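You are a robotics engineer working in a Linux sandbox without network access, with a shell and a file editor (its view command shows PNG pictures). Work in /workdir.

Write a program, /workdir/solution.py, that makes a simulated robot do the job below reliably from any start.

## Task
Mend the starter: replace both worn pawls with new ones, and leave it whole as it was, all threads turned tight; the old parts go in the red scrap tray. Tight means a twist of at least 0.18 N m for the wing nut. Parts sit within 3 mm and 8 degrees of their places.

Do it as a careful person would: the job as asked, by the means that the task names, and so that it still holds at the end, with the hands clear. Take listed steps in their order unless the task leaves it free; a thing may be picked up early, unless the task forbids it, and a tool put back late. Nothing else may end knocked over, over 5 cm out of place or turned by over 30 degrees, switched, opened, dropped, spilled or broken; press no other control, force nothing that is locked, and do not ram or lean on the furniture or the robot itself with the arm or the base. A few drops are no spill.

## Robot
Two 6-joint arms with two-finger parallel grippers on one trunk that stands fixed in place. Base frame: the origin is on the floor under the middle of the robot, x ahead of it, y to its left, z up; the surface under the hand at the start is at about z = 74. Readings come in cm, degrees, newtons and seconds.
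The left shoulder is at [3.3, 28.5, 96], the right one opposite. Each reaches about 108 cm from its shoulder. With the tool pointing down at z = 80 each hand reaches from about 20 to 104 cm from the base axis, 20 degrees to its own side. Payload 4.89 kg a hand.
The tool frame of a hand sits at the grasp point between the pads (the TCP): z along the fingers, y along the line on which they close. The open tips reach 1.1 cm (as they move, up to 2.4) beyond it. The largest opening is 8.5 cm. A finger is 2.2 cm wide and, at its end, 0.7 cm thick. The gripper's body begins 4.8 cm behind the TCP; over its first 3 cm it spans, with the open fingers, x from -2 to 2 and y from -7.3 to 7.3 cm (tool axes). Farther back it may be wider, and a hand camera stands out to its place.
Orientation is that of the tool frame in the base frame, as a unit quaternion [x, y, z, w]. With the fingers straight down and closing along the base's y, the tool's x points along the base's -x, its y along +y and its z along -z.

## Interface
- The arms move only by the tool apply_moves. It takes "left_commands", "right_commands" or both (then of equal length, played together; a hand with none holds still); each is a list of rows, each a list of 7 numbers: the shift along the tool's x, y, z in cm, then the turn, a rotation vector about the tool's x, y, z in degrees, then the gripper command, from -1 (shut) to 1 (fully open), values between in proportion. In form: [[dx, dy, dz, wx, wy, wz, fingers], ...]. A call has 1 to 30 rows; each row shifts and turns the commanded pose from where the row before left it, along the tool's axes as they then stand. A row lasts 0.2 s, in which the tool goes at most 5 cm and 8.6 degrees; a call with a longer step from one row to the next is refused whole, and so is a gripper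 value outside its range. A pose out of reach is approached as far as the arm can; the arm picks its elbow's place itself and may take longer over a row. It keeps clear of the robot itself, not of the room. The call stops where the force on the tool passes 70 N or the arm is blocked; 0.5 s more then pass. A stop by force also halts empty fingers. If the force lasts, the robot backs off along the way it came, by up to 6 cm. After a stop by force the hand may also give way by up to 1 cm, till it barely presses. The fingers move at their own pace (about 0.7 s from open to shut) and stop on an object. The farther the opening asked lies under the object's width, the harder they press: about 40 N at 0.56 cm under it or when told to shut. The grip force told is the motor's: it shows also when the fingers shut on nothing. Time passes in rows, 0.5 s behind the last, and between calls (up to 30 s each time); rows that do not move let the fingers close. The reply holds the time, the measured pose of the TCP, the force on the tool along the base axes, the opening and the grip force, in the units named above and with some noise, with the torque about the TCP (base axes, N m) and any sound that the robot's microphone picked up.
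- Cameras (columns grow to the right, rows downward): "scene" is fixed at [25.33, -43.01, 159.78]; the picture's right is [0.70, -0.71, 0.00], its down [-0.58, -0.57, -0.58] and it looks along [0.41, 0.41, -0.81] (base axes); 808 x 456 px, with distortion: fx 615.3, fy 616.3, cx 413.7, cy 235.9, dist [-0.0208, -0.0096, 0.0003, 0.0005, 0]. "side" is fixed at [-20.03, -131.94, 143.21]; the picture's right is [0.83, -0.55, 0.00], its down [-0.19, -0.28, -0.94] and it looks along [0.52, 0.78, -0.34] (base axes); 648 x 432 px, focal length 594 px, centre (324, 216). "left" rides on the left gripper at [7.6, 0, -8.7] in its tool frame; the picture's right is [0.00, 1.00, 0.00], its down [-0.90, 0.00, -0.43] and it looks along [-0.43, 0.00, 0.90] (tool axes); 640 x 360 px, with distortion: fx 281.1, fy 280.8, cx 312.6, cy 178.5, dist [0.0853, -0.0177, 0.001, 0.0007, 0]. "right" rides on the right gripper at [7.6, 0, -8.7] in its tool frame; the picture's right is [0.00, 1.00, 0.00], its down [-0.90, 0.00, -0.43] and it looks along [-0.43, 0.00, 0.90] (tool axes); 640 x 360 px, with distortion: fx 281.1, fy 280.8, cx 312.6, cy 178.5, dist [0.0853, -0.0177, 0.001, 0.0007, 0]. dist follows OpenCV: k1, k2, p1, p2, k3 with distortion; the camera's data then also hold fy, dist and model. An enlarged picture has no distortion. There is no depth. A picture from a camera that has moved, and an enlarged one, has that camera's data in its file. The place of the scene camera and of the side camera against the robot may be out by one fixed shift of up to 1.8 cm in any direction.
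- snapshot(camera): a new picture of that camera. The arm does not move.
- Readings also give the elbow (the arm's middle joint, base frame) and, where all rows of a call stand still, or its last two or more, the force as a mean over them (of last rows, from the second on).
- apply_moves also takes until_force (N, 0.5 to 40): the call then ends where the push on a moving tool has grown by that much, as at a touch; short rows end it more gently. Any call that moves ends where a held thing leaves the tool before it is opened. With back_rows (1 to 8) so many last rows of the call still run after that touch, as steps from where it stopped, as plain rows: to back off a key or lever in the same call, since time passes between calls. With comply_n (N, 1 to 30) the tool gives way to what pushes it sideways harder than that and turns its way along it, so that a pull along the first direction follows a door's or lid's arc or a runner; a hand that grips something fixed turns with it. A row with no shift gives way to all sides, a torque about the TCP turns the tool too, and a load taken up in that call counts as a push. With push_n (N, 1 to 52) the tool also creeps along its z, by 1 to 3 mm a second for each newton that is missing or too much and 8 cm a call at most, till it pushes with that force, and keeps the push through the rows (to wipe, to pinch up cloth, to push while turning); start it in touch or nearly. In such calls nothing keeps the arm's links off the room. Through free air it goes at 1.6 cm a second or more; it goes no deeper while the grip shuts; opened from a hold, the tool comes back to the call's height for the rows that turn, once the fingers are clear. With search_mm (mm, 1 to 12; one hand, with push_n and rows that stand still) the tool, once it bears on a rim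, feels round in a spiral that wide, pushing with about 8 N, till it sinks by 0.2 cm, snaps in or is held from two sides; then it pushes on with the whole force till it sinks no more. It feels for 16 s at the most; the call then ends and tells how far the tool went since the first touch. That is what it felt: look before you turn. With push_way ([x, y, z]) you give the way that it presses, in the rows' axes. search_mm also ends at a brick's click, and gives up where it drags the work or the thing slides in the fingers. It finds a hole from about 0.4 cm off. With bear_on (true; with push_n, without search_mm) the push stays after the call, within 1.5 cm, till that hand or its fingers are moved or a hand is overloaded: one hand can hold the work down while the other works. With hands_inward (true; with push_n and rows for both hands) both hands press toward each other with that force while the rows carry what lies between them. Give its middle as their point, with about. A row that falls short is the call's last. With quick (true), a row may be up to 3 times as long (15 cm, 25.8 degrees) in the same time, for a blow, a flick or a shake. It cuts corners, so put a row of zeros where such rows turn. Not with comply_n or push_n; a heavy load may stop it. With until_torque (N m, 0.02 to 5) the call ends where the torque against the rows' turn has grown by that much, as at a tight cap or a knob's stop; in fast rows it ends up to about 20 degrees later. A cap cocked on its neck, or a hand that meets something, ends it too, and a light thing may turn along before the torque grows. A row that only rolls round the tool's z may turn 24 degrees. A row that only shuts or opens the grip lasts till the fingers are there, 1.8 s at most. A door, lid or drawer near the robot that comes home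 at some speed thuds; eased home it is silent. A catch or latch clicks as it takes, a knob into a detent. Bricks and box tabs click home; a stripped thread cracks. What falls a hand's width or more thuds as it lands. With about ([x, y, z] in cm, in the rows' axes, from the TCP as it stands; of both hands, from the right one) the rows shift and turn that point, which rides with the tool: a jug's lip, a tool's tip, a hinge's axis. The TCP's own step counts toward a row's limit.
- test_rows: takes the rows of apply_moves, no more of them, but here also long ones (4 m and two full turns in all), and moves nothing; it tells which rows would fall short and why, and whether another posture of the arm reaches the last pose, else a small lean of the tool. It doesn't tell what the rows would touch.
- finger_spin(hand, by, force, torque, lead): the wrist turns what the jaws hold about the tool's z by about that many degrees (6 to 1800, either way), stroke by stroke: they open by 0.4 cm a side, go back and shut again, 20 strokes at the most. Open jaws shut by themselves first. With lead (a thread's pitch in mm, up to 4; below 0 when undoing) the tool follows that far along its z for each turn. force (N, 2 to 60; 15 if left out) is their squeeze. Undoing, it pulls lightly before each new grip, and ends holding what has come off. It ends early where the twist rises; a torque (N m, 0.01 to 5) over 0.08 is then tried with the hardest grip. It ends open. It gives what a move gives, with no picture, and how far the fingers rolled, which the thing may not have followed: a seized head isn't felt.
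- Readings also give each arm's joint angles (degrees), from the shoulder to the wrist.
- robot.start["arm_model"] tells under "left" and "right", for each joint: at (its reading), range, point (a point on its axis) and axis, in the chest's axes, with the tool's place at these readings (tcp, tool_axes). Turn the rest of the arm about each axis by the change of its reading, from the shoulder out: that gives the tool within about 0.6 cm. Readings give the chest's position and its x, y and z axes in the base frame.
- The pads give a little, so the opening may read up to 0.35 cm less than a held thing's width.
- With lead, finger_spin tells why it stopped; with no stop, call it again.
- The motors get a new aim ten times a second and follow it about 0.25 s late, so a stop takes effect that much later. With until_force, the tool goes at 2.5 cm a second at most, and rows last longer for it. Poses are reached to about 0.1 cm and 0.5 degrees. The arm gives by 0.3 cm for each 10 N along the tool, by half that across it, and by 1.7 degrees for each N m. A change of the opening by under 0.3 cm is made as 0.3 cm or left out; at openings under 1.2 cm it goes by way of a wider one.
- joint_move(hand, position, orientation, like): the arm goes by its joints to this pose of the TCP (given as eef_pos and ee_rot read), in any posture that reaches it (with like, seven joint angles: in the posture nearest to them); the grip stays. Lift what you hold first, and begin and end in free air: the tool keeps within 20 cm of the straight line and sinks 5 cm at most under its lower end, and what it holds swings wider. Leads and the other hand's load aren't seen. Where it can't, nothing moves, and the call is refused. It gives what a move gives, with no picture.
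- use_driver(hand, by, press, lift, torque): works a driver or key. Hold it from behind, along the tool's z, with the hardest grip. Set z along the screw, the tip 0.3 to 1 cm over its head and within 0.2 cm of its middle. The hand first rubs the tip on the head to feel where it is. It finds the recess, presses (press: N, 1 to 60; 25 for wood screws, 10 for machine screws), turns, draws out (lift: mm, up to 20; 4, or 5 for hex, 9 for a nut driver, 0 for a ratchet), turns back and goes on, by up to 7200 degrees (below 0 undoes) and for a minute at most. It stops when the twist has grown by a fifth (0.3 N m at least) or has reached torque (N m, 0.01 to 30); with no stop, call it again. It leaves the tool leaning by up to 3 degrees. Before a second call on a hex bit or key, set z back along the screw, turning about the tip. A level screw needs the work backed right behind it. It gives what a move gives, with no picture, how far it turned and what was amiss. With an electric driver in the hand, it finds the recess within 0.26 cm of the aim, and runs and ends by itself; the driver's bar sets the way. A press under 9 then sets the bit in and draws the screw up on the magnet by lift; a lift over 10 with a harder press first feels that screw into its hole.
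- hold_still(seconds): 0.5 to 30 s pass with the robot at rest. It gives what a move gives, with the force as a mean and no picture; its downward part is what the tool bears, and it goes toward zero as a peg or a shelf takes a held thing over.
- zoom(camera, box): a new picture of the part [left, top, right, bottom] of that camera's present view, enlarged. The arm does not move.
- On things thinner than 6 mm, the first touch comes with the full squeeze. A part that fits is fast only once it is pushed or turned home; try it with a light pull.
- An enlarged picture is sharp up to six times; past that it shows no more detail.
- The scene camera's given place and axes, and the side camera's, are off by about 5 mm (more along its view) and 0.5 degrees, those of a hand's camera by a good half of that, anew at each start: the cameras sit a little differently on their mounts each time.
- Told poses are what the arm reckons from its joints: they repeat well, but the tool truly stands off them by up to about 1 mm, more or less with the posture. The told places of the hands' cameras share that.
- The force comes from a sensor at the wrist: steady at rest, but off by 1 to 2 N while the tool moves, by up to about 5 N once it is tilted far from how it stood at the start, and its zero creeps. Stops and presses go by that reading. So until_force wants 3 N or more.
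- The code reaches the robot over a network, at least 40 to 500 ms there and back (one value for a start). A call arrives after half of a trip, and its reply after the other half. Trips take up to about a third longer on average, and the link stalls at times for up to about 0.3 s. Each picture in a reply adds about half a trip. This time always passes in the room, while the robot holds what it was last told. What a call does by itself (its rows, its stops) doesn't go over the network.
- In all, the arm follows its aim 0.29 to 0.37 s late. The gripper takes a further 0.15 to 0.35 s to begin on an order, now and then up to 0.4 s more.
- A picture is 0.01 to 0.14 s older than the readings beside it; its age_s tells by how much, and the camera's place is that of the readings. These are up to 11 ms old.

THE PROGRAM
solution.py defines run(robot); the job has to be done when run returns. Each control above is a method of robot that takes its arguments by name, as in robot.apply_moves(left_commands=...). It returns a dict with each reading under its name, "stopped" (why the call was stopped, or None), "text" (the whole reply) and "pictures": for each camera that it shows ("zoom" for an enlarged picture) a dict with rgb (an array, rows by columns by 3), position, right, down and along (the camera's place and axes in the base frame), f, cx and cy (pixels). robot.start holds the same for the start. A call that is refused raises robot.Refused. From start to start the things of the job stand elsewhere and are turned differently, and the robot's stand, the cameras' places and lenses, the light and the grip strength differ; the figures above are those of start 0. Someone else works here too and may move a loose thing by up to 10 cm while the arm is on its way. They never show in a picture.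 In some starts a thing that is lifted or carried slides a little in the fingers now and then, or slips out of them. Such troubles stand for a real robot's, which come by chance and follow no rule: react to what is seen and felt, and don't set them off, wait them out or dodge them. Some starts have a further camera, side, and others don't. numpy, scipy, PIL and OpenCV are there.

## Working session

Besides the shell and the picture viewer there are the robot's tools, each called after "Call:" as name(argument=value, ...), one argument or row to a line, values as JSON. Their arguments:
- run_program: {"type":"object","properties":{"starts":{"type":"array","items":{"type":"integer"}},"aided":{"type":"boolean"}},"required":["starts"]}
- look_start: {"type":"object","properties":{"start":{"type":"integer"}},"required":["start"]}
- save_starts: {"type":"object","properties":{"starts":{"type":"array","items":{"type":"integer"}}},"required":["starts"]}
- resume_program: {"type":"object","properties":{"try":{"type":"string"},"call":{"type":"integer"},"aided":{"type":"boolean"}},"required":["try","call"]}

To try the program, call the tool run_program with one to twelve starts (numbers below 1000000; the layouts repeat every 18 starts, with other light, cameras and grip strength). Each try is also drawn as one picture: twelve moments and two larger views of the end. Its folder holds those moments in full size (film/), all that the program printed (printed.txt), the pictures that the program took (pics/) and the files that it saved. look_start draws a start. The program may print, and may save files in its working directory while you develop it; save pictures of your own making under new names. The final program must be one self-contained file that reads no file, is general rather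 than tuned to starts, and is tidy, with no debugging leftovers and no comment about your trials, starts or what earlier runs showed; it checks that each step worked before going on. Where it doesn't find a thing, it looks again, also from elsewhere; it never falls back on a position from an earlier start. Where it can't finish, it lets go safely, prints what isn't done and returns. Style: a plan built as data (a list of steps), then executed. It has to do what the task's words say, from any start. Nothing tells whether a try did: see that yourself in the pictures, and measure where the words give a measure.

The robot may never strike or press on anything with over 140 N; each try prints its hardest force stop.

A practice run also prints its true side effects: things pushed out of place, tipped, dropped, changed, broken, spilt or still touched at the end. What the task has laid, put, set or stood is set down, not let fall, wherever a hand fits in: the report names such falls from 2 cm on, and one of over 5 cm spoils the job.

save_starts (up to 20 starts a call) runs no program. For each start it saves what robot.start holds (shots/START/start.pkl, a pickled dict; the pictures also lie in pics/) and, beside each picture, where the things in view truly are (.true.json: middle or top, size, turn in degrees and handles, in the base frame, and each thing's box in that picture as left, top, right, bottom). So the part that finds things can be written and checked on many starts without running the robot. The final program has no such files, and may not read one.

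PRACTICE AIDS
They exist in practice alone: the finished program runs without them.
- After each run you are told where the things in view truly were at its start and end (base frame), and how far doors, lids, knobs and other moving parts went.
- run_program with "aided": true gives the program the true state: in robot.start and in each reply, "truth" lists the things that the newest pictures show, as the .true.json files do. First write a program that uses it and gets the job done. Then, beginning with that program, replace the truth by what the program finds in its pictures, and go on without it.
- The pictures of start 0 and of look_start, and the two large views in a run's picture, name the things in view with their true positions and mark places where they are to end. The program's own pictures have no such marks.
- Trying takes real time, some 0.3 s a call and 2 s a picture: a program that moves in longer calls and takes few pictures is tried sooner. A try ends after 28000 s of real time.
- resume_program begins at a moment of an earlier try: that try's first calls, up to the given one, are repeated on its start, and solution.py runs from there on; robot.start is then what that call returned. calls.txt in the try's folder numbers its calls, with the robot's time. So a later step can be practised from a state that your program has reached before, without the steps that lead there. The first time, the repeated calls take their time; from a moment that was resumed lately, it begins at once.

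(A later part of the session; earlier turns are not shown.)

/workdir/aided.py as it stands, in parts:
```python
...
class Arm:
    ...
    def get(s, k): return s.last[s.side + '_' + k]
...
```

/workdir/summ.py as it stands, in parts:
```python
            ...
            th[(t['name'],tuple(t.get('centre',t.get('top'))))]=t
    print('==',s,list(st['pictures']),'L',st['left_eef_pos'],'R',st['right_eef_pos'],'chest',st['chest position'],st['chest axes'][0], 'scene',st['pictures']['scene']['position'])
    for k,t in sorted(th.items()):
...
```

```bash
cd /workdir
cat > dv.py <<'E'
import pickle, cv2, numpy as np
from PIL import Image
def load(run):
    S=pickle.load(open(f'/workdir/runs/{run}/shots.pkl','rb'))
    for s in S:
        if s['pic']['rgb'].ndim<3: s['pic']['rgb']=cv2.imdecode(s['pic']['rgb'],1)
    return S
def proj(pic,P):
    d=np.asarray(P,float)-pic['position']
    x,y,z=d@pic['right'],d@pic['down'],d@pic['along']
    x,y=x/z,y/z
    if 'dist' in pic:
        k1,k2,p1,p2,k3=pic['dist']; r2=x*x+y*y; g=1+k1*r2+k2*r2*r2
        x,y=x*g+2*p1*x*y+p2*(r2+2*x*x),y*g+p1*(r2+2*y*y)+2*p2*x*y
    return np.stack([pic['cx']+pic['f']*x,pic['cy']+pic.get('fy',pic['f'])*y],-1)
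def ortho(pic,c,z,half,res):
    n=int(2*half*res); a=(np.arange(n)+.5)/res-half
    X,Y=np.meshgrid(c[0]+a,c[1]-a)
    uv=proj(pic,np.stack([X,Y,np.full_like(X,z)],-1)).astype('f4')
    return cv2.remap(pic['rgb'],uv[...,0],uv[...,1],cv2.INTER_LINEAR)
def grid(im,half,res,step=1):
    im=im.copy()
    for v in np.arange(-int(half),int(half)+.01,step):
        p=int((v+half)*res)
        cv2.line(im,(p,0),(p,6),(0,255,0));cv2.line(im,(0,p),(6,p),(0,255,0))
        if round(v)%2==0 and abs(v-round(v))<1e-6:
            cv2.putText(im,f'{v:.0f}',(p-6,18),0,.35,(0,255,0));cv2.putText(im,f'{-v:.0f}',(8,p+3),0,.35,(0,255,0))
    return im
def sheet(ims,cols,name='m'):
    h=max(i.shape[0] for i in ims);w=max(i.shape[1] for i in ims)
    W=np.zeros((h*((len(ims)+cols-1)//cols),w*cols,3),'u1')
    for k,i in enumerate(ims): W[k//cols*h:k//cols*h+i.shape[0],k%cols*w:k%cols*w+i.shape[1]]=i
    Image.fromarray(W).save(f'/workdir/pics/{name}.png')
E
python3 - <<'E'
from dv import *
S=load('009_start0'); print([s['tag'] for s in S[:8]])
c=[65.5,-5]
sheet([grid(ortho(S[0]['pic'],c,75.2,15,22),15,22),grid(ortho(S[0]['pic'],c,78.4,15,22),15,22),S[1]['pic']['rgb'],S[3]['pic']['rgb']],2)
E
```

```text
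['survey', 'cal', 'calnut', 'cal', 'calnut', 'cal', 'calnut', 'lifted:wing nut']
```

View /workdir/pics/m.png

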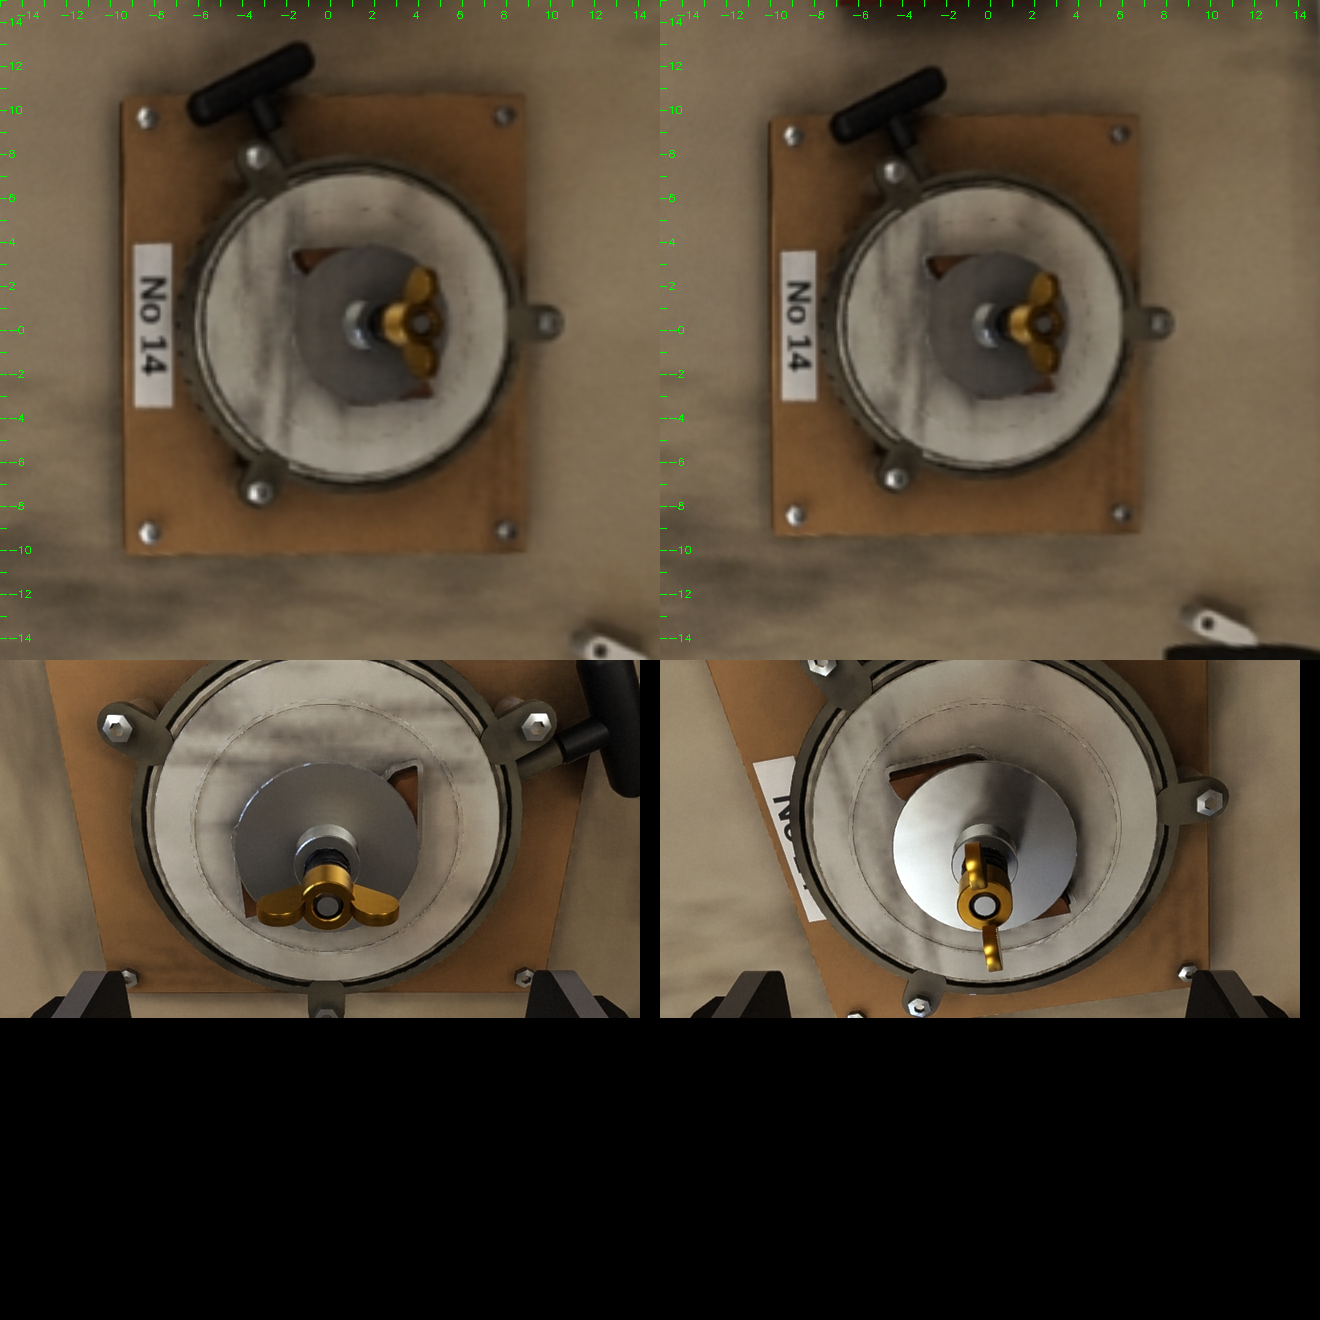

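```bash
cd /workdir && ls && cat aided.py && cat dv.py
```

```text
aided.py
dv.py
lib0.py
mont.py
pics
runs
shots
solution.py
start0
summ.py
import numpy as np, cv2, json, pickle
from scipy.spatial.transform import Rotation as Rot
from PIL import Image

BASE = {'right': np.array([6., -42.]), 'left': np.array([6., 42.])}
TABLE = 74.0
def down(yaw=0.0, pitch=0.0):
    return Rot.from_euler('z', yaw, degrees=True) * Rot.from_quat([0, 1, 0, 0]) * Rot.from_euler('y', pitch, degrees=True)
def wrap(a, p=360): return (a + p / 2) % p - p / 2
def unit(a): return np.array([np.cos(np.radians(a)), np.sin(np.radians(a))])
def tip(w): return float(np.interp(w, [0, 1.3, 2, 4, 6, 8.5], [2.38, 2.42, 2.40, 2.23, 1.87, 1.08]))
class Stop(Exception): pass
SHOTS = []
class Arm:
    def __init__(s, robot, side):
        s.r, s.side = robot, side
        s.sync(robot.start); s.g = 1.0; s.home = s.p.copy()
    def sync(s, rep):
        s.last = rep
        s.p = np.array(rep[s.side + '_eef_pos'], float)
        s.R = Rot.from_quat(rep[s.side + '_ee_rot'])
        q = rep[s.side + '_joint angles']
        y = s.R.apply([0, 1, 0]); yaw = np.degrees(np.arctan2(-y[0], y[1]))
        g = (q[0] - q[6]) * (1 if s.side == 'right' else -1)
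        s.yaw = g + wrap(yaw - g); s.pitch = 0
    def dist(s, p): return np.linalg.norm(np.array(p[:2]) - BASE[s.side])
    def heading(s, p):
        d = np.array(p[:2]) - BASE[s.side]
        return np.degrees(np.arctan2(d[1], d[0]) - np.arcsin(13.3 / np.linalg.norm(d)) * (1 if s.side == 'right' else -1))
    def get(s, k): return s.last[s.side + '_' + k]
    def move(s, p=None, yaw=None, w=None, step=4.0, turn=8.0, still=0, ok=False, **kw):
        p = s.p if p is None else np.array(p, float)
        yaw = s.yaw if yaw is None else yaw
        if w is not None: s.g = float(np.clip(w / 8.5 * 2 - 1, -1, 1))
        n = int(max(1, np.ceil(np.linalg.norm(p - s.p) / step), np.ceil(abs(yaw - s.yaw) / turn)))
        rows, Ri = [], s.R
        for i in range(1, n + 1):
            Rn = down(s.yaw + (yaw - s.yaw) * i / n)
            rows.append([float(v) for v in [*Ri.inv().apply((p - s.p) / n), *np.degrees((Ri.inv() * Rn).as_rotvec()), s.g]])
            Ri = Rn
        rows += [[0]*6 + [s.g]] * still
        for i in range(0, len(rows), 30):
            rep = s.r.apply_moves(**{s.side + '_commands': rows[i:i + 30]}, **kw)
            if rep['stopped']: break
        s.last = rep
        if rep['stopped'] or 'push_n' in kw: s.sync(rep)
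        else:
            s.p, s.R, s.yaw = p, Ri, yaw
            e = np.array(s.get('eef_pos')) - p
            if np.linalg.norm(s.get('contact_force')) < 2.5:
                if np.linalg.norm(e) > 0.16: s.sync(rep)
                else: s.p = p + 0.3 * e
        extra = [l for l in rep['text'].split('\n') if not l.startswith(('left', 'right', 'chest', 'time'))]
        print('  mv', s.side[0], np.round(p, 2), round(yaw), '->', s.get('eef_pos'), 'F', s.get('contact_force'), 'M', s.get('moment'), 'w', s.get('width'), s.get('gripper_force'), 't', rep['time_s'], [e[:110] for e in extra])
        if rep['stopped'] and not ok: raise Stop(rep['stopped'])
        return rep
    def z(s, z, **kw): return s.move([s.p[0], s.p[1], z], **kw)
    def settle(s, p=None):
        p = s.p.copy() if p is None else np.array(p, float)
        yaw = s.yaw
        if np.linalg.norm(s.p - p) > 0.05: s.move(p, yaw)
    def look(s, P, half=53.3, tag=''):
        p = s.p + s.R.apply([7.6, 0, -8.7])
        v = s.R.inv().apply(np.array(P) - p)
        x, y, z = v[1], v @ [-0.9025, 0, -0.4309], v @ [-0.4309, 0, 0.9025]
        u, w = 312.6 + 281 * x / z, 178.5 + 281 * y / z
        u = float(np.clip(u, half, 640 - half)); w = float(np.clip(w, half * 9 / 16, 360 - half * 9 / 16))
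        rep = s.r.zoom(camera=s.side, box=[u - half, w - half * 9 / 16, u + half, w + half * 9 / 16]) if half < 320 else s.r.snapshot(camera=s.side)
        pic = dict(list(rep['pictures'].values())[0]); pic['rgb'] = cv2.imencode('.png', pic['rgb'])[1]
        SHOTS.append(dict(tag=tag, side=s.side, pic=pic, truth=rep.get('truth'), pos=s.get('eef_pos'), rot=s.get('ee_rot'), width=s.get('width'), aim=np.array(P), t=s.last['time_s']))
        return rep['truth']

GRIP = {'wing nut': (1.5, 0.25, 2.0, 2.6), 'brake spring': (1.5, 0.3, 1.6, 2.8), 'cam plate': (2.0, 0.5, 1.3, 3.4), 'new pawl': (3.4, 0.4, 1.1, 4.5), 'worn pawl': (3.4, 0.4, 1.1, 4.5)}
def near(truth, name, p):
    c = [t for t in truth if t['name'] == name]
    return min(c, key=lambda t: np.linalg.norm(np.array(t['centre'][:2]) - p[:2])) if c else None

def run(robot):
    try: job(robot)
    except Stop as e:
        print('STOP', e)
        print(robot.hold_still(seconds=3)['text'])
        for c in ('left', 'right', 'scene'):
            print([(t['name'], t.get('centre'), t['yaw'], t.get('tilt')) for t in robot.snapshot(camera=c)['truth']])
    finally: pickle.dump(SHOTS, open('shots.pkl', 'wb'))

def job(robot):
    H = {k: Arm(robot, k) for k in BASE}
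    T0 = robot.start['truth']
    c = np.array(near(T0, 'wing nut', np.zeros(2))['centre'])[:2]
    def use(A):
        B = H['left' if A.side == 'right' else 'right']
        away = [45, 42 if B.side == 'left' else -42, 100]
        if np.linalg.norm(B.p - away) > 1:
            B.z(max(B.p[2], 90)); B.move(away, 0)
        return A
    def hand_for(*ps):
        A = min(H.values(), key=lambda A: max(A.dist(p) for p in ps))
        return A if max(A.dist(p) for p in ps) < 89 else None
    def goto(A, xy, z, yaw, w=None):
        if A.p[2] < 87: A.z(87, step=2)
        A.move([*xy, max(z, 87)], yaw, w=w, still=2 if w else 0)
        if z < 87: A.z(z, step=3)
    def inhand(A, name, tag):
        t = near(A.look(A.p - [0, 0, 1.8], 100 if name == 'cam plate' else 70, tag + ':' + name), name, A.p)
        R = Rot.from_quat(A.get('ee_rot'))
        rel = R.inv().apply(np.array(t['centre']) - A.get('eef_pos'))
        print('INHAND', tag, name, np.round(rel, 2), round(wrap(t['yaw'] - A.yaw)), t['tilt'], 'w', A.get('width'))
        return t
    def pick(A, name, p, z0):
        wd, up, h, op = GRIP[name]
        hd = A.heading(p)
        goto(A, p[:2], 87, hd, op)
        t = near(A.look([*p[:2], z0], 320, 'wide:' + name), name, p)
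        for i in range(3):
            p = np.array(t['centre'])
            yaw = hd + wrap(t['yaw'] - hd, 180) if name != 'brake spring' and name != 'cam plate' else hd
            goto(A, p[:2], 80 if z0 < 75 else 86.5, yaw) if i == 0 and z0 > 75 else (A.move([*p[:2], A.p[2]], yaw), A.z(80 if z0 < 75 else 86.5))
            t = near(A.look([*p[:2], z0 + h], 100 if name == 'cam plate' else 70, 'before:' + name), name, p) or near(A.look([*p[:2], z0], 320, 'wide:' + name), name, p)
            if np.linalg.norm(np.array(t['centre']) - p) < 0.2: break
            print('MOVED', name, p, t['centre'])
        A.settle()
        A.z(z0 + up + tip(wd), step=0.5, until_force=8)
        A.move(w=0, still=1)
        inhand(A, name, 'gripped')
        A.z(87 if z0 > 75 else A.p[2] + 2, step=1)
        inhand(A, name, 'lifted')
    def put(A, name, xy, yaw, z0=TABLE):
        wd, up, h, op = GRIP[name]
        zt = z0 + up + tip(wd)
        goto(A, xy, zt + 1.2, yaw)
        inhand(A, name, 'arrived')
        A.z(zt - 0.6, step=0.15, until_force=4, ok=True)
        A.move(w=op, still=1)
        A.z(81, step=2)
        A.look([*xy, z0 + h], 100, 'put:' + name)
    def fit(A, name, xy, yaw, z0, ztop):
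        wd, up, h, op = GRIP[name]
        zt = z0 + up + tip(wd)
        goto(A, xy, 87, yaw)
        t = inhand(A, name, 'arrived')
        A.look([*xy, ztop], 70, 'target:' + name)
        d = np.array(t['centre'][:2]) - A.get('eef_pos')[:2]
        A.move([*(xy - d), ztop + up + tip(wd) + 0.4], step=1.5); A.settle()
        inhand(A, name, 'above')
        if name == 'wing nut': return
        rep = A.z(zt - 0.4, step=0.15, until_force=8, ok=True)
        print('SEAT', name, round(A.get('eef_pos')[2] - zt, 2))
        if A.get('eef_pos')[2] - zt > 0.2:
            A.move(still=5, push_n=8, search_mm=4, ok=True)
            rep = A.z(zt - 0.4, step=0.15, until_force=8, ok=True)
            print('SEAT2', name, round(A.get('eef_pos')[2] - zt, 2))
        A.move(w=op, still=1)
        A.z(87, step=2)
        t = near(A.look([*xy, z0 + h], 90, 'fitted:' + name), name, xy)
        print('FITTED', name, t['centre'], t['yaw'], t['tilt'])
    obstacles = [np.array(t['centre'][:2]) for t in T0 if t['name'] == 'new pawl']
    tray = near(T0, 'scrap tray', c) or near(robot.snapshot(camera='left')['truth'], 'scrap tray', c)
    if tray is None:
        use(H['left']).move([70, 20, 105]); tray = near(robot.snapshot(camera='left')['truth'], 'scrap tray', c)
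    def spot(*hands):
        best = None
        for dx in np.arange(-22, 4, 2.):
            for dy in np.arange(-26, 27, 2.):
                p = c + [dx, dy]
                if max(abs(dx), abs(dy)) < 17.5 or any(A.dist(p) > 87 for A in hands) or np.linalg.norm(p - tray['centre'][:2]) < 16: continue
                if min(np.linalg.norm(p - o) for o in obstacles) < 8: continue
                if best is None or np.hypot(dx, dy) < best[0]: best = (np.hypot(dx, dy), p)
        obstacles.append(best[1]); return best[1]
    M = use(hand_for(c))
    hd = M.heading(c)
    M.move([*(c - [8, 0]), 104], 0); M.look([*c, 78], 320, 'survey')
    for yaw in (0, -100, 100):
        M.move([*c, 89], yaw, still=1); M.look([*c, 78.2], 160, 'cal'); M.look([*c, 83.2], 70, 'calnut')
    def back(A, z, yaw):
        A.move(w=5.2, still=1)
        A.move(yaw=yaw, turn=23); A.move([*c, z])
    z = 84.85
    M.move(w=5.2); M.move(yaw=-90, turn=23); M.z(z, step=1)
    for k in range(16):
        M.move(w=0, still=1)
        M.move(yaw=M.yaw + 180, turn=20)
        z += 0.0625
        if k >= 11 and not M.z(z + 0.6, step=0.1, until_force=4, ok=True)['stopped']: break
        back(M, z, -90)
    print('STROKES', k + 1)
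    M.z(87, step=1); inhand(M, 'wing nut', 'lifted')
    park = {}
    for name, z0 in (('wing nut', None), ('brake spring', 80.6), ('cam plate', 79.3)):
        if z0: pick(M, name, c, z0)
        park[name] = spot(M); put(M, name, park[name], M.heading(park[name]))
    slots = [c + [1.05, -2.5], c + [-1.05, 2.5]]
    for i, sl in enumerate(slots):
        tp = np.array(tray['centre'][:2])
        A = hand_for(sl, tp)
        if A is None:
            A = use(hand_for(sl)); pick(A, 'worn pawl', sl, 78.2)
            p = spot(*H.values()); put(A, 'worn pawl', p, A.heading(p))
            A = use(hand_for(tp)); pick(A, 'worn pawl', p, TABLE)
        else: pick(use(A), 'worn pawl', sl, 78.2)
        goto(A, tp, 87, A.heading(tp))
        tray = near(A.look([*tp, 76], 320, 'tray'), 'scrap tray', tp); tp = np.array(tray['centre'][:2])
        hd = A.heading(tp)
        put(A, 'worn pawl', tp + unit(tray['yaw'] + 90) * (1.5 if i else -1.5), hd + wrap(tray['yaw'] - 90 - hd, 180), 74.4)
    for sl, p, th in zip(slots, obstacles[:2], (-90, 90)):
        A = hand_for(sl, p)
        if A is None:
            A = use(hand_for(p)); pick(A, 'new pawl', p, TABLE)
            p = spot(*H.values()); put(A, 'new pawl', p, A.heading(p))
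            A = hand_for(sl, p)
        pick(use(A), 'new pawl', p, TABLE)
        t = inhand(A, 'new pawl', 'again')
        yaw = wrap(A.yaw + th - t['yaw'])
        fit(A, 'new pawl', sl, yaw, 78.2, 79.2)
    use(M)
    for name, z0 in (('cam plate', 79.3), ('brake spring', 80.6)):
        pick(M, name, park[name], TABLE); fit(M, name, c, M.heading(c), z0, 83.2)
    pick(M, 'wing nut', park['wing nut'], TABLE)
    y0 = M.heading(c) + 100
    fit(M, 'wing nut', c, y0, 83.0, 83.2)
    M.z(85.2, step=0.1, until_force=5, ok=True)
    for k in range(18):
        rep = M.move(yaw=y0 - 180, turn=8, push_n=4, until_torque=0.22, ok=True) if k < 1 else M.move(yaw=y0 - 180, turn=20 if k < 10 else 8, until_torque=0.22, ok=True)
        if k == 0 or rep['stopped']: t = inhand(M, 'wing nut', 'turned'); print('NUT', k, t['centre'], t['yaw'], t['tilt'])
        if rep['stopped']: break
        if k == 0: M.z(M.p[2] + 0.4, step=0.1, until_force=4, ok=True)
        back(M, 85.55 - 0.0625 * k, y0); M.move(w=0, still=1)
    M.last = robot.hold_still(seconds=1); print(M.get('moment'))
    for j in range(4):
        M.move(yaw=M.yaw - 2, turn=1)
        if abs(M.get('moment')[2]) > 0.3: break
    M.move(w=5.2, still=3); M.z(95)
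    M.look([*c, 80], 107, 'end')
import pickle, cv2, numpy as np
from PIL import Image
def load(run):
    S=pickle.load(open(f'/workdir/runs/{run}/shots.pkl','rb'))
    for s in S:
        if s['pic']['rgb'].ndim<3: s['pic']['rgb']=cv2.imdecode(s['pic']['rgb'],1)
    return S
def proj(pic,P):
    d=np.asarray(P,float)-pic['position']
    x,y,z=d@pic['right'],d@pic['down'],d@pic['along']
    x,y=x/z,y/z
    if 'dist' in pic:
        k1,k2,p1,p2,k3=pic['dist']; r2=x*x+y*y; g=1+k1*r2+k2*r2*r2
        x,y=x*g+2*p1*x*y+p2*(r2+2*x*x),y*g+p1*(r2+2*y*y)+2*p2*x*y
    return np.stack([pic['cx']+pic['f']*x,pic['cy']+pic.get('fy',pic['f'])*y],-1)
def ortho(pic,c,z,half,res):
    n=int(2*half*res); a=(np.arange(n)+.5)/res-half
    X,Y=np.meshgrid(c[0]+a,c[1]-a)
    uv=proj(pic,np.stack([X,Y,np.full_like(X,z)],-1)).astype('f4')
    return cv2.remap(pic['rgb'],uv[...,0],uv[...,1],cv2.INTER_LINEAR)
def grid(im,half,res,step=1):
    im=im.copy()
    for v in np.arange(-int(half),int(half)+.01,step):
        p=int((v+half)*res)
        cv2.line(im,(p,0),(p,6),(0,255,0));cv2.line(im,(0,p),(6,p),(0,255,0))
        if round(v)%2==0 and abs(v-round(v))<1e-6:
            cv2.putText(im,f'{v:.0f}',(p-6,18),0,.35,(0,255,0));cv2.putText(im,f'{-v:.0f}',(8,p+3),0,.35,(0,255,0))
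    return im
def sheet(ims,cols,name='m'):
    h=max(i.shape[0] for i in ims);w=max(i.shape[1] for i in ims)
    W=np.zeros((h*((len(ims)+cols-1)//cols),w*cols,3),'u1')
    for k,i in enumerate(ims): W[k//cols*h:k//cols*h+i.shape[0],k%cols*w:k%cols*w+i.shape[1]]=i
    Image.fromarray(W).save(f'/workdir/pics/{name}.png')
```

```bash
cd /workdir && ls runs runs/010_start1 shots/0 shots/0/pics; cat shots/0/pics/*right*.true.json | head -150
```

```text
runs:
002_start0
003_start0
004_start0
005_start0
006_start0
007_start0
008_start0
009_start0
010_start1
010_start10
010_start11
010_start12
010_start2
010_start3
010_start4
010_start5
010_start6
010_start7
010_start8
010_start9

runs/010_start1:
calls.txt
film
film.png
pics
printed.txt
shots.pkl
solution.py

shots/0:
pics
start.pkl

shots/0/pics:
000_left.json
000_left.png
000_left.true.json
000_right.json
000_right.png
000_right.true.json
000_scene.json
000_scene.png
000_scene.true.json
000_side.json
000_side.png
000_side.true.json
{"time_s": 0.0, "things": [{"name": "new pawl", "centre": [50.2, -25.5, 74.5], "size": [1.3, 3.4, 1.1], "yaw": 15.0, "tilt": 0, "foot_top_z": [74.0, 75.1]}, {"name": "new pawl", "centre": [79.0, -20.4, 74.5], "size": [1.3, 3.4, 1.1], "yaw": -110.0, "tilt": 0, "foot_top_z": [74.0, 75.1], "box": [368, 173, 385, 194]}, {"name": "cam plate", "centre": [65.5, -5.0, 80.0], "size": [5.9, 5.9, 1.3], "yaw": -90.0, "tilt": 0, "foot_top_z": [79.3, 80.6], "box": [513, 57, 585, 122]}, {"name": "brake spring", "centre": [65.5, -5.0, 81.4], "size": [1.5, 1.5, 1.6], "yaw": -90.0, "tilt": 0, "foot_top_z": [80.6, 82.2], "box": [549, 85, 572, 103]}, {"name": "wing nut", "centre": [65.5, -5.0, 83.2], "size": [4.0, 1.5, 2.0], "yaw": -90.0, "tilt": 0, "foot_top_z": [82.2, 84.2], "box": [556, 85, 609, 106]}, {"name":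 "worn pawl", "centre": [66.5, -7.5, 78.8], "size": [1.3, 3.4, 1.1], "yaw": -90.0, "tilt": 0, "foot_top_z": [78.2, 79.3], "box": [503, 83, 518, 117]}, {"name": "worn pawl", "centre": [64.5, -2.5, 78.8], "size": [1.3, 3.4, 1.1], "yaw": 90.0, "tilt": 0, "foot_top_z": [78.2, 79.3], "box": [578, 61, 589, 75]}, {"name": "red scrap tray", "top": [64.7, 18.6, 74.4], "size": [12.8, 8.8], "yaw": -88.0}, {"name": "scrap tray", "centre": [64.7, 18.6, 75.5], "size": [15.0, 11.0, 3.0], "yaw": -88.0, "tilt": 0, "foot_top_z": [74.0, 77.0], "box": [646, 96, 657, 123]}, {"name": "leaflet", "centre": [95.4, -2.8, 87.3], "size": [42.0, 19.3, 26.5], "yaw": -84.0, "tilt": 0, "foot_top_z": [74.0, 100.5], "box": [345, 211, 661, 373]}]}
```

View /workdir/start0/pics/000_scene.png

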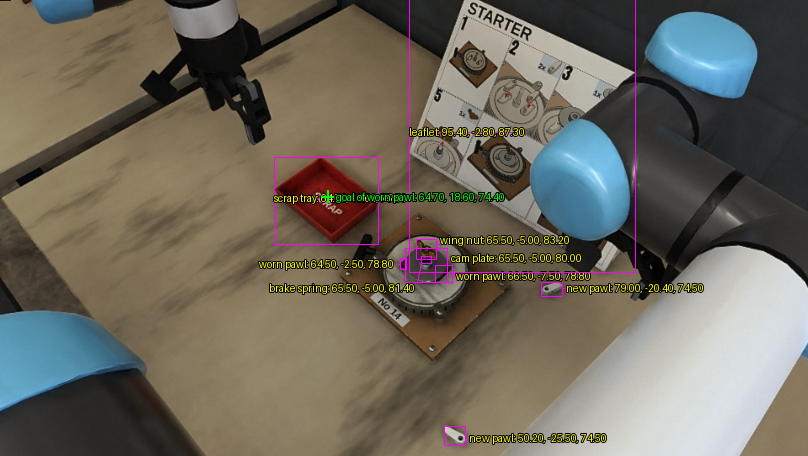

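View /workdir/runs/010_start1/film.png

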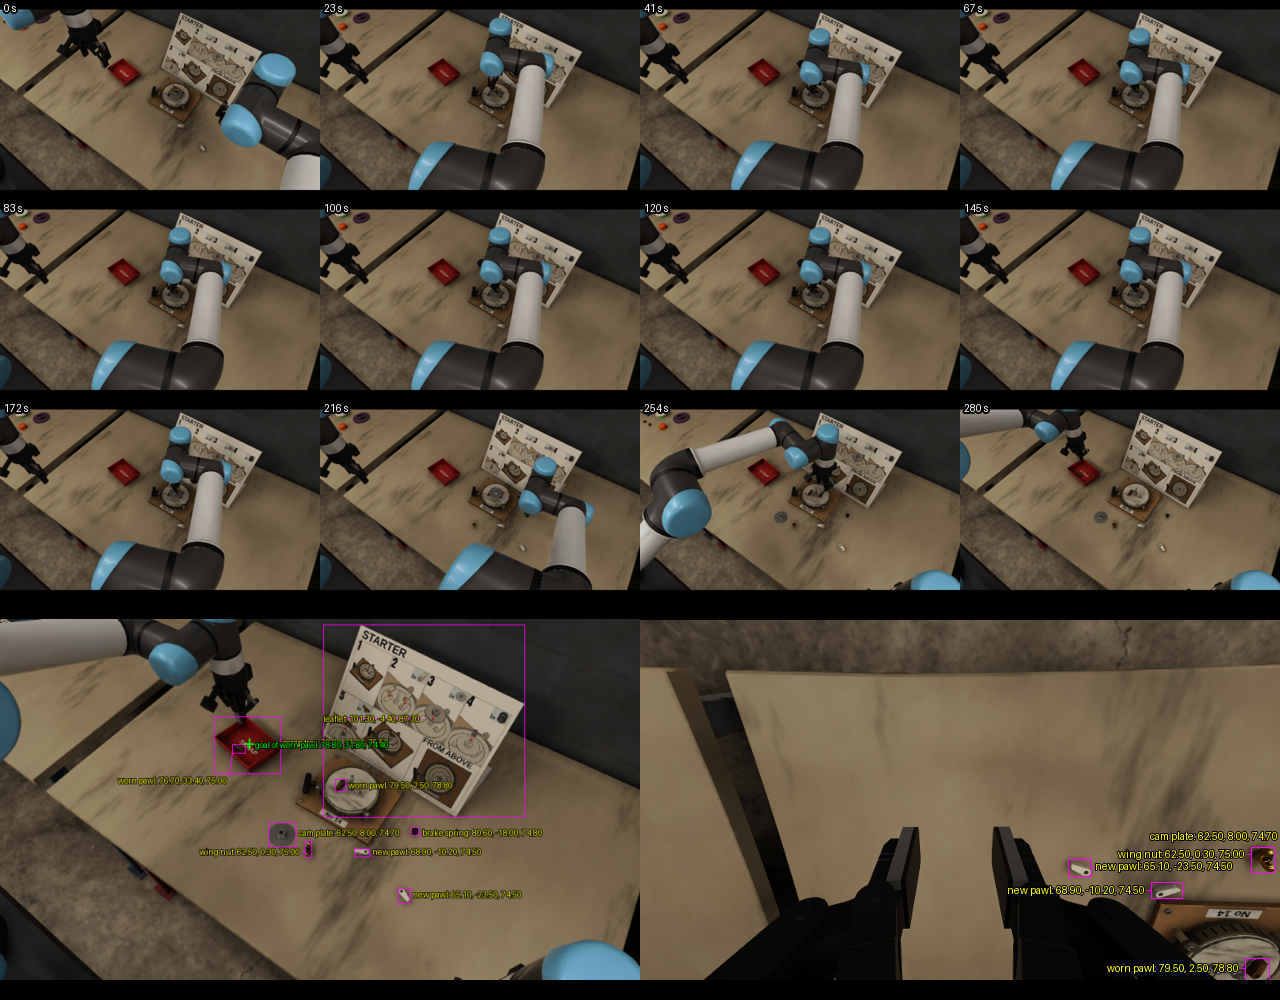

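```bash
cd /workdir && python -c "
from dv import *
S=load('010_start2')
for i,s in enumerate(S): print(i,s['tag'],s['side'],s['pos'],s['pic']['rgb'].shape,round(s['pic']['f']),s['width'],s['t'])
print(S[0]['pic'].keys())
print(S[3]['truth'])
"
```

```text
0 survey right [67.46, -4.94, 103.97] (360, 640, 3) 281 8.53 6.4
1 cal right [75.55, -4.99, 89.01] (358, 640, 3) 564 8.53 8.7
2 calnut right [75.55, -4.99, 89.01] (358, 640, 3) 1282 8.53 8.7
3 cal right [75.52, -4.98, 89.03] (358, 640, 3) 564 8.53 12.9
4 calnut right [75.52, -4.98, 89.03] (358, 640, 3) 1282 8.53 12.9
5 cal right [75.53, -5.02, 89.0] (358, 640, 3) 564 8.53 19.6
6 calnut right [75.53, -5.02, 89.0] (358, 640, 3) 1281 8.53 19.6
7 lifted:wing nut right [75.48, -4.89, 86.96] (358, 640, 3) 1292 1.48 153.9
8 arrived:wing nut right [57.47, -4.96, 77.82] (358, 640, 3) 1292 1.48 159.4
9 put:wing nut right [57.49, -4.94, 81.0] (358, 640, 3) 899 2.6 165.9
10 wide:brake spring right [75.45, -4.95, 87.04] (360, 640, 3) 281 2.93 169.9
11 before:brake spring right [75.53, -4.91, 86.51] (358, 640, 3) 1283 2.93 172.2
12 gripped:brake spring right [75.52, -4.91, 83.29] (358, 640, 3) 1292 1.53 176.4
13 lifted:brake spring right [75.54, -4.9, 87.04] (358, 640, 3) 1292 1.53 178.3
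14 arrived:brake spring right [57.54, -13.07, 77.92] (358, 640, 3) 1292 1.53 182.2
15 put:brake spring right [57.53, -13.07, 81.04] (358, 640, 3) 898 2.8 189.0
16 wide:cam plate right [75.45, -4.97, 87.03] (360, 640, 3) 281 3.4 193.0
17 before:cam plate right [75.44, -4.95, 86.57] (358, 640, 3) 898 3.4 195.3
18 gripped:cam plate right [75.48, -5.01, 82.23] (358, 640, 3) 905 2.2 199.8
19 lifted:cam plate right [75.46, -4.98, 87.0] (358, 640, 3) 905 2.2 202.0
20 arrived:cam plate right [57.51, 2.98, 78.04] (358, 640, 3) 905 2.2 205.5
21 put:cam plate right [57.46, 2.95, 80.97] (358, 640, 3) 898 3.4 211.4
22 wide:worn pawl left [76.41, -7.55, 87.0] (360, 640, 3) 281 4.52 220.7
23 before:worn pawl left [76.48, -7.55, 86.55] (358, 640, 3) 1281 4.52 224.5
24 gripped:worn pawl left [76.48, -7.56, 80.9] (358, 640, 3) 1292 3.36 230.2
25 lifted:worn pawl left [76.46, -7.55, 86.94] (358, 640, 3) 1292 3.36 232.8
26 tray left [81.73, 22.68, 86.98] (360, 640, 3) 281 3.36 237.1
27 arrived:worn pawl left [80.34, 23.29, 78.29] (358, 640, 3) 1292 3.36 241.4
28 put:worn pawl left [80.38, 23.32, 80.98] (358, 640, 3) 898 4.52 247.6
29 wide:worn pawl left [74.37, -2.5, 87.01] (360, 640, 3) 281 4.52 252.1
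30 before:worn pawl left [74.49, -2.44, 86.5] (358, 640, 3) 1281 4.52 256.1
31 gripped:worn pawl left [74.47, -2.44, 80.89] (358, 640, 3) 1292 3.36 261.8
32 lifted:worn pawl left [74.47, -2.48, 86.96] (358, 640, 3) 1292 3.36 264.4
33 tray left [81.77, 22.67, 86.98] (360, 640, 3) 281 3.36 268.7
34 arrived:worn pawl left [83.08, 22.05, 78.26] (358, 640, 3) 1292 3.36 272.9
35 put:worn pawl left [83.13, 22.07, 81.05] (358, 640, 3) 898 4.52 279.0
36 wide:new pawl right [51.08, -19.2, 87.05] (360, 640, 3) 281 4.52 286.5
37 before:new pawl right [51.08, -19.3, 80.01] (358, 640, 3) 1281 4.52 289.6
38 before:new pawl right [46.96, -15.08, 80.02] (358, 640, 3) 1283 4.52 292.4
39 before:new pawl right [44.81, -13.11, 80.04] (358, 640, 3) 1281 4.52 294.8
40 gripped:new pawl right [44.81, -13.1, 76.62] (358, 640, 3) 1292 3.36 299.1
41 lifted:new pawl right [44.83, -13.11, 78.65] (358, 640, 3) 1292 3.36 300.6
42 again:new pawl right [44.83, -13.11, 78.65] (358, 640, 3) 1292 3.36 300.6
43 arrived:new pawl right [76.56, -7.53, 87.05] (358, 640, 3) 1292 3.36 306.3
44 target:new pawl right [76.56, -7.53, 87.05] (358, 640, 3) 1279 3.36 306.3
45 above:new pawl right [76.6, -7.43, 82.28] (358, 640, 3) 1292 3.36 308.5
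46 fitted:new pawl right [76.59, -7.44, 86.7] (358, 640, 3) 997 4.52 315.7
47 wide:new pawl right [76.04, -26.32, 86.94] (360, 640, 3) 281 4.52 320.6
48 before:new pawl right [76.04, -26.31, 79.97] (358, 640, 3) 1282 4.52 324.7
49 gripped:new pawl right [76.02, -26.3, 76.68] (358, 640, 3) 1292 3.36 329.1
50 lifted:new pawl right [76.02, -26.3, 78.72] (358, 640, 3) 1292 3.36 330.6
51 again:new pawl right [76.02, -26.3, 78.72] (358, 640, 3) 1292 3.36 330.6
52 arrived:new pawl right [74.53, -2.46, 87.11] (358, 640, 3) 1292 3.36 335.0
53 target:new pawl right [74.53, -2.46, 87.11] (358, 640, 3) 1281 3.36 335.0
54 above:new pawl right [74.57, -2.47, 82.29] (358, 640, 3) 1292 3.36 337.3
55 fitted:new pawl right [74.45, -2.4, 86.68] (358, 640, 3) 997 4.52 350.9
56 wide:cam plate right [57.54, 3.0, 86.95] (360, 640, 3) 281 3.4 356.4
57 before:cam plate right [57.44, 3.09, 80.01] (358, 640, 3) 900 3.4 358.9
58 gripped:cam plate right [57.49, 3.1, 76.87] (358, 640, 3) 905 2.2 363.1
59 lifted:cam plate right [57.47, 3.06, 78.93] (358, 640, 3) 905 2.2 364.6
60 arrived:cam plate right [75.47, -5.01, 86.96] (358, 640, 3) 905 2.2 368.6
61 target:cam plate right [75.47, -5.01, 86.96] (358, 640, 3) 1283 2.2 368.6
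62 above:cam plate right [75.47, -5.02, 86.53] (358, 640, 3) 905 2.2 370.2
63 fitted:cam plate right [75.52, -5.03, 86.47] (358, 640, 3) 998 3.4 382.0
64 wide:brake spring right [57.47, -12.94, 87.04] (360, 640, 3) 281 2.8 385.5
65 before:brake spring right [57.44, -12.92, 80.06] (358, 640, 3) 1282 2.8 388.1
66 gripped:brake spring right [57.47, -12.92, 76.79] (358, 640, 3) 1292 1.53 392.2
67 lifted:brake spring right [57.42, -12.92, 78.7] (358, 640, 3) 1292 1.53 393.8
68 arrived:brake spring right [75.51, -5.02, 86.95] (358, 640, 3) 1292 1.53 397.7
69 target:brake spring right [75.51, -5.02, 86.95] (358, 640, 3) 1286 1.53 397.7
70 above:brake spring right [75.57, -5.07, 86.27] (358, 640, 3) 1292 1.53 399.4
71 fitted:brake spring right [75.55, -5.17, 86.94] (358, 640, 3) 1000 2.8 407.6
72 wide:wing nut right [57.52, -4.96, 87.02] (360, 640, 3) 281 2.52 411.1
73 before:wing nut right [57.49, -4.85, 79.98] (358, 640, 3) 1283 2.52 413.6
74 gripped:wing nut right [57.53, -4.83, 76.7] (358, 640, 3) 1292 1.48 417.8
75 lifted:wing nut right [57.49, -4.87, 78.66] (358, 640, 3) 1292 1.48 419.3
76 arrived:wing nut right [75.54, -5.04, 86.98] (358, 640, 3) 1292 1.48 424.6
77 target:wing nut right [75.54, -5.04, 86.98] (358, 640, 3) 1284 1.48 424.6
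78 above:wing nut right [75.55, -5.13, 86.24] (358, 640, 3) 1292 1.48 426.3
79 turned:wing nut right [75.51, -5.0, 85.61] (358, 640, 3) 1292 1.48 434.1
80 turned:wing nut right [75.54, -5.01, 84.84] (358, 640, 3) 1292 1.6 559.1
81 end right [75.53, -5.02, 95.03] (358, 640, 3) 842 5.19 567.1
dict_keys(['position', 'right', 'down', 'along', 'f', 'cx', 'cy', 'fy', 'dist', 'model', 'age_s', 'rgb'])
[{'name': 'new pawl', 'centre': [51.1, -19.3, 74.5], 'size': [1.3, 3.4, 1.1], 'yaw': -18.0, 'tilt': 0, 'foot_top_z': [74.0, 75.1]}, {'name': 'new pawl', 'centre': [76.1, -26.3, 74.5], 'size': [1.3, 3.4, 1.1], 'yaw': 112.0, 'tilt': 0, 'foot_top_z': [74.0, 75.1]}, {'name': 'cam plate', 'centre': [75.5, -5.0, 80.0], 'size': [5.9, 5.9, 1.3], 'yaw': -90.0, 'tilt': 0, 'foot_top_z': [79.3, 80.6]}, {'name': 'brake spring', 'centre': [75.5, -5.0, 81.4], 'size': [1.5, 1.5, 1.6], 'yaw': -90.0, 'tilt': 0, 'foot_top_z': [80.6, 82.2]}, {'name': 'wing nut', 'centre': [75.5, -5.0, 83.2], 'size': [4.0, 1.5, 2.0], 'yaw': -90.0, 'tilt': 0, 'foot_top_z': [82.2, 84.2]}, {'name': 'worn pawl', 'centre': [76.5, -7.5, 78.8], 'size': [1.3, 3.4, 1.1], 'yaw': -90.0, 'tilt': 0, 'foot_top_z': [78.2, 79.3]}, {'name': 'worn pawl', 'centre': [74.5, -2.5, 78.8], 'size': [1.3, 3.4, 1.1], 'yaw': 90.0, 'tilt': 0, 'foot_top_z': [78.2, 79.3]}, {'name': 'red scrap tray', 'top': [81.7, 22.7, 74.4], 'size': [12.8, 8.8], 'yaw': -115.0}, {'name': 'scrap tray', 'centre': [81.7, 22.7, 75.5], 'size': [15.0, 11.0, 3.0], 'yaw': -115.0, 'tilt': 0, 'foot_top_z': [74.0, 77.0]}, {'name': 'leaflet', 'centre': [104.3, 8.9, 87.3], 'size': [42.0, 19.3, 26.5], 'yaw': -99.0, 'tilt': 0, 'foot_top_z': [74.0, 100.5]}]
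```

```bash
cd /workdir && python -c "
from dv import *
S=load('010_start2')
sheet([S[i]['pic']['rgb'] for i in [0,1,2,7,9,11,13,15,17]],3,'m')
sheet([S[i]['pic']['rgb'] for i in [19,21,23,25,28,37,41,44,46]],3,'m2')
"
```

```text
(no output)
```

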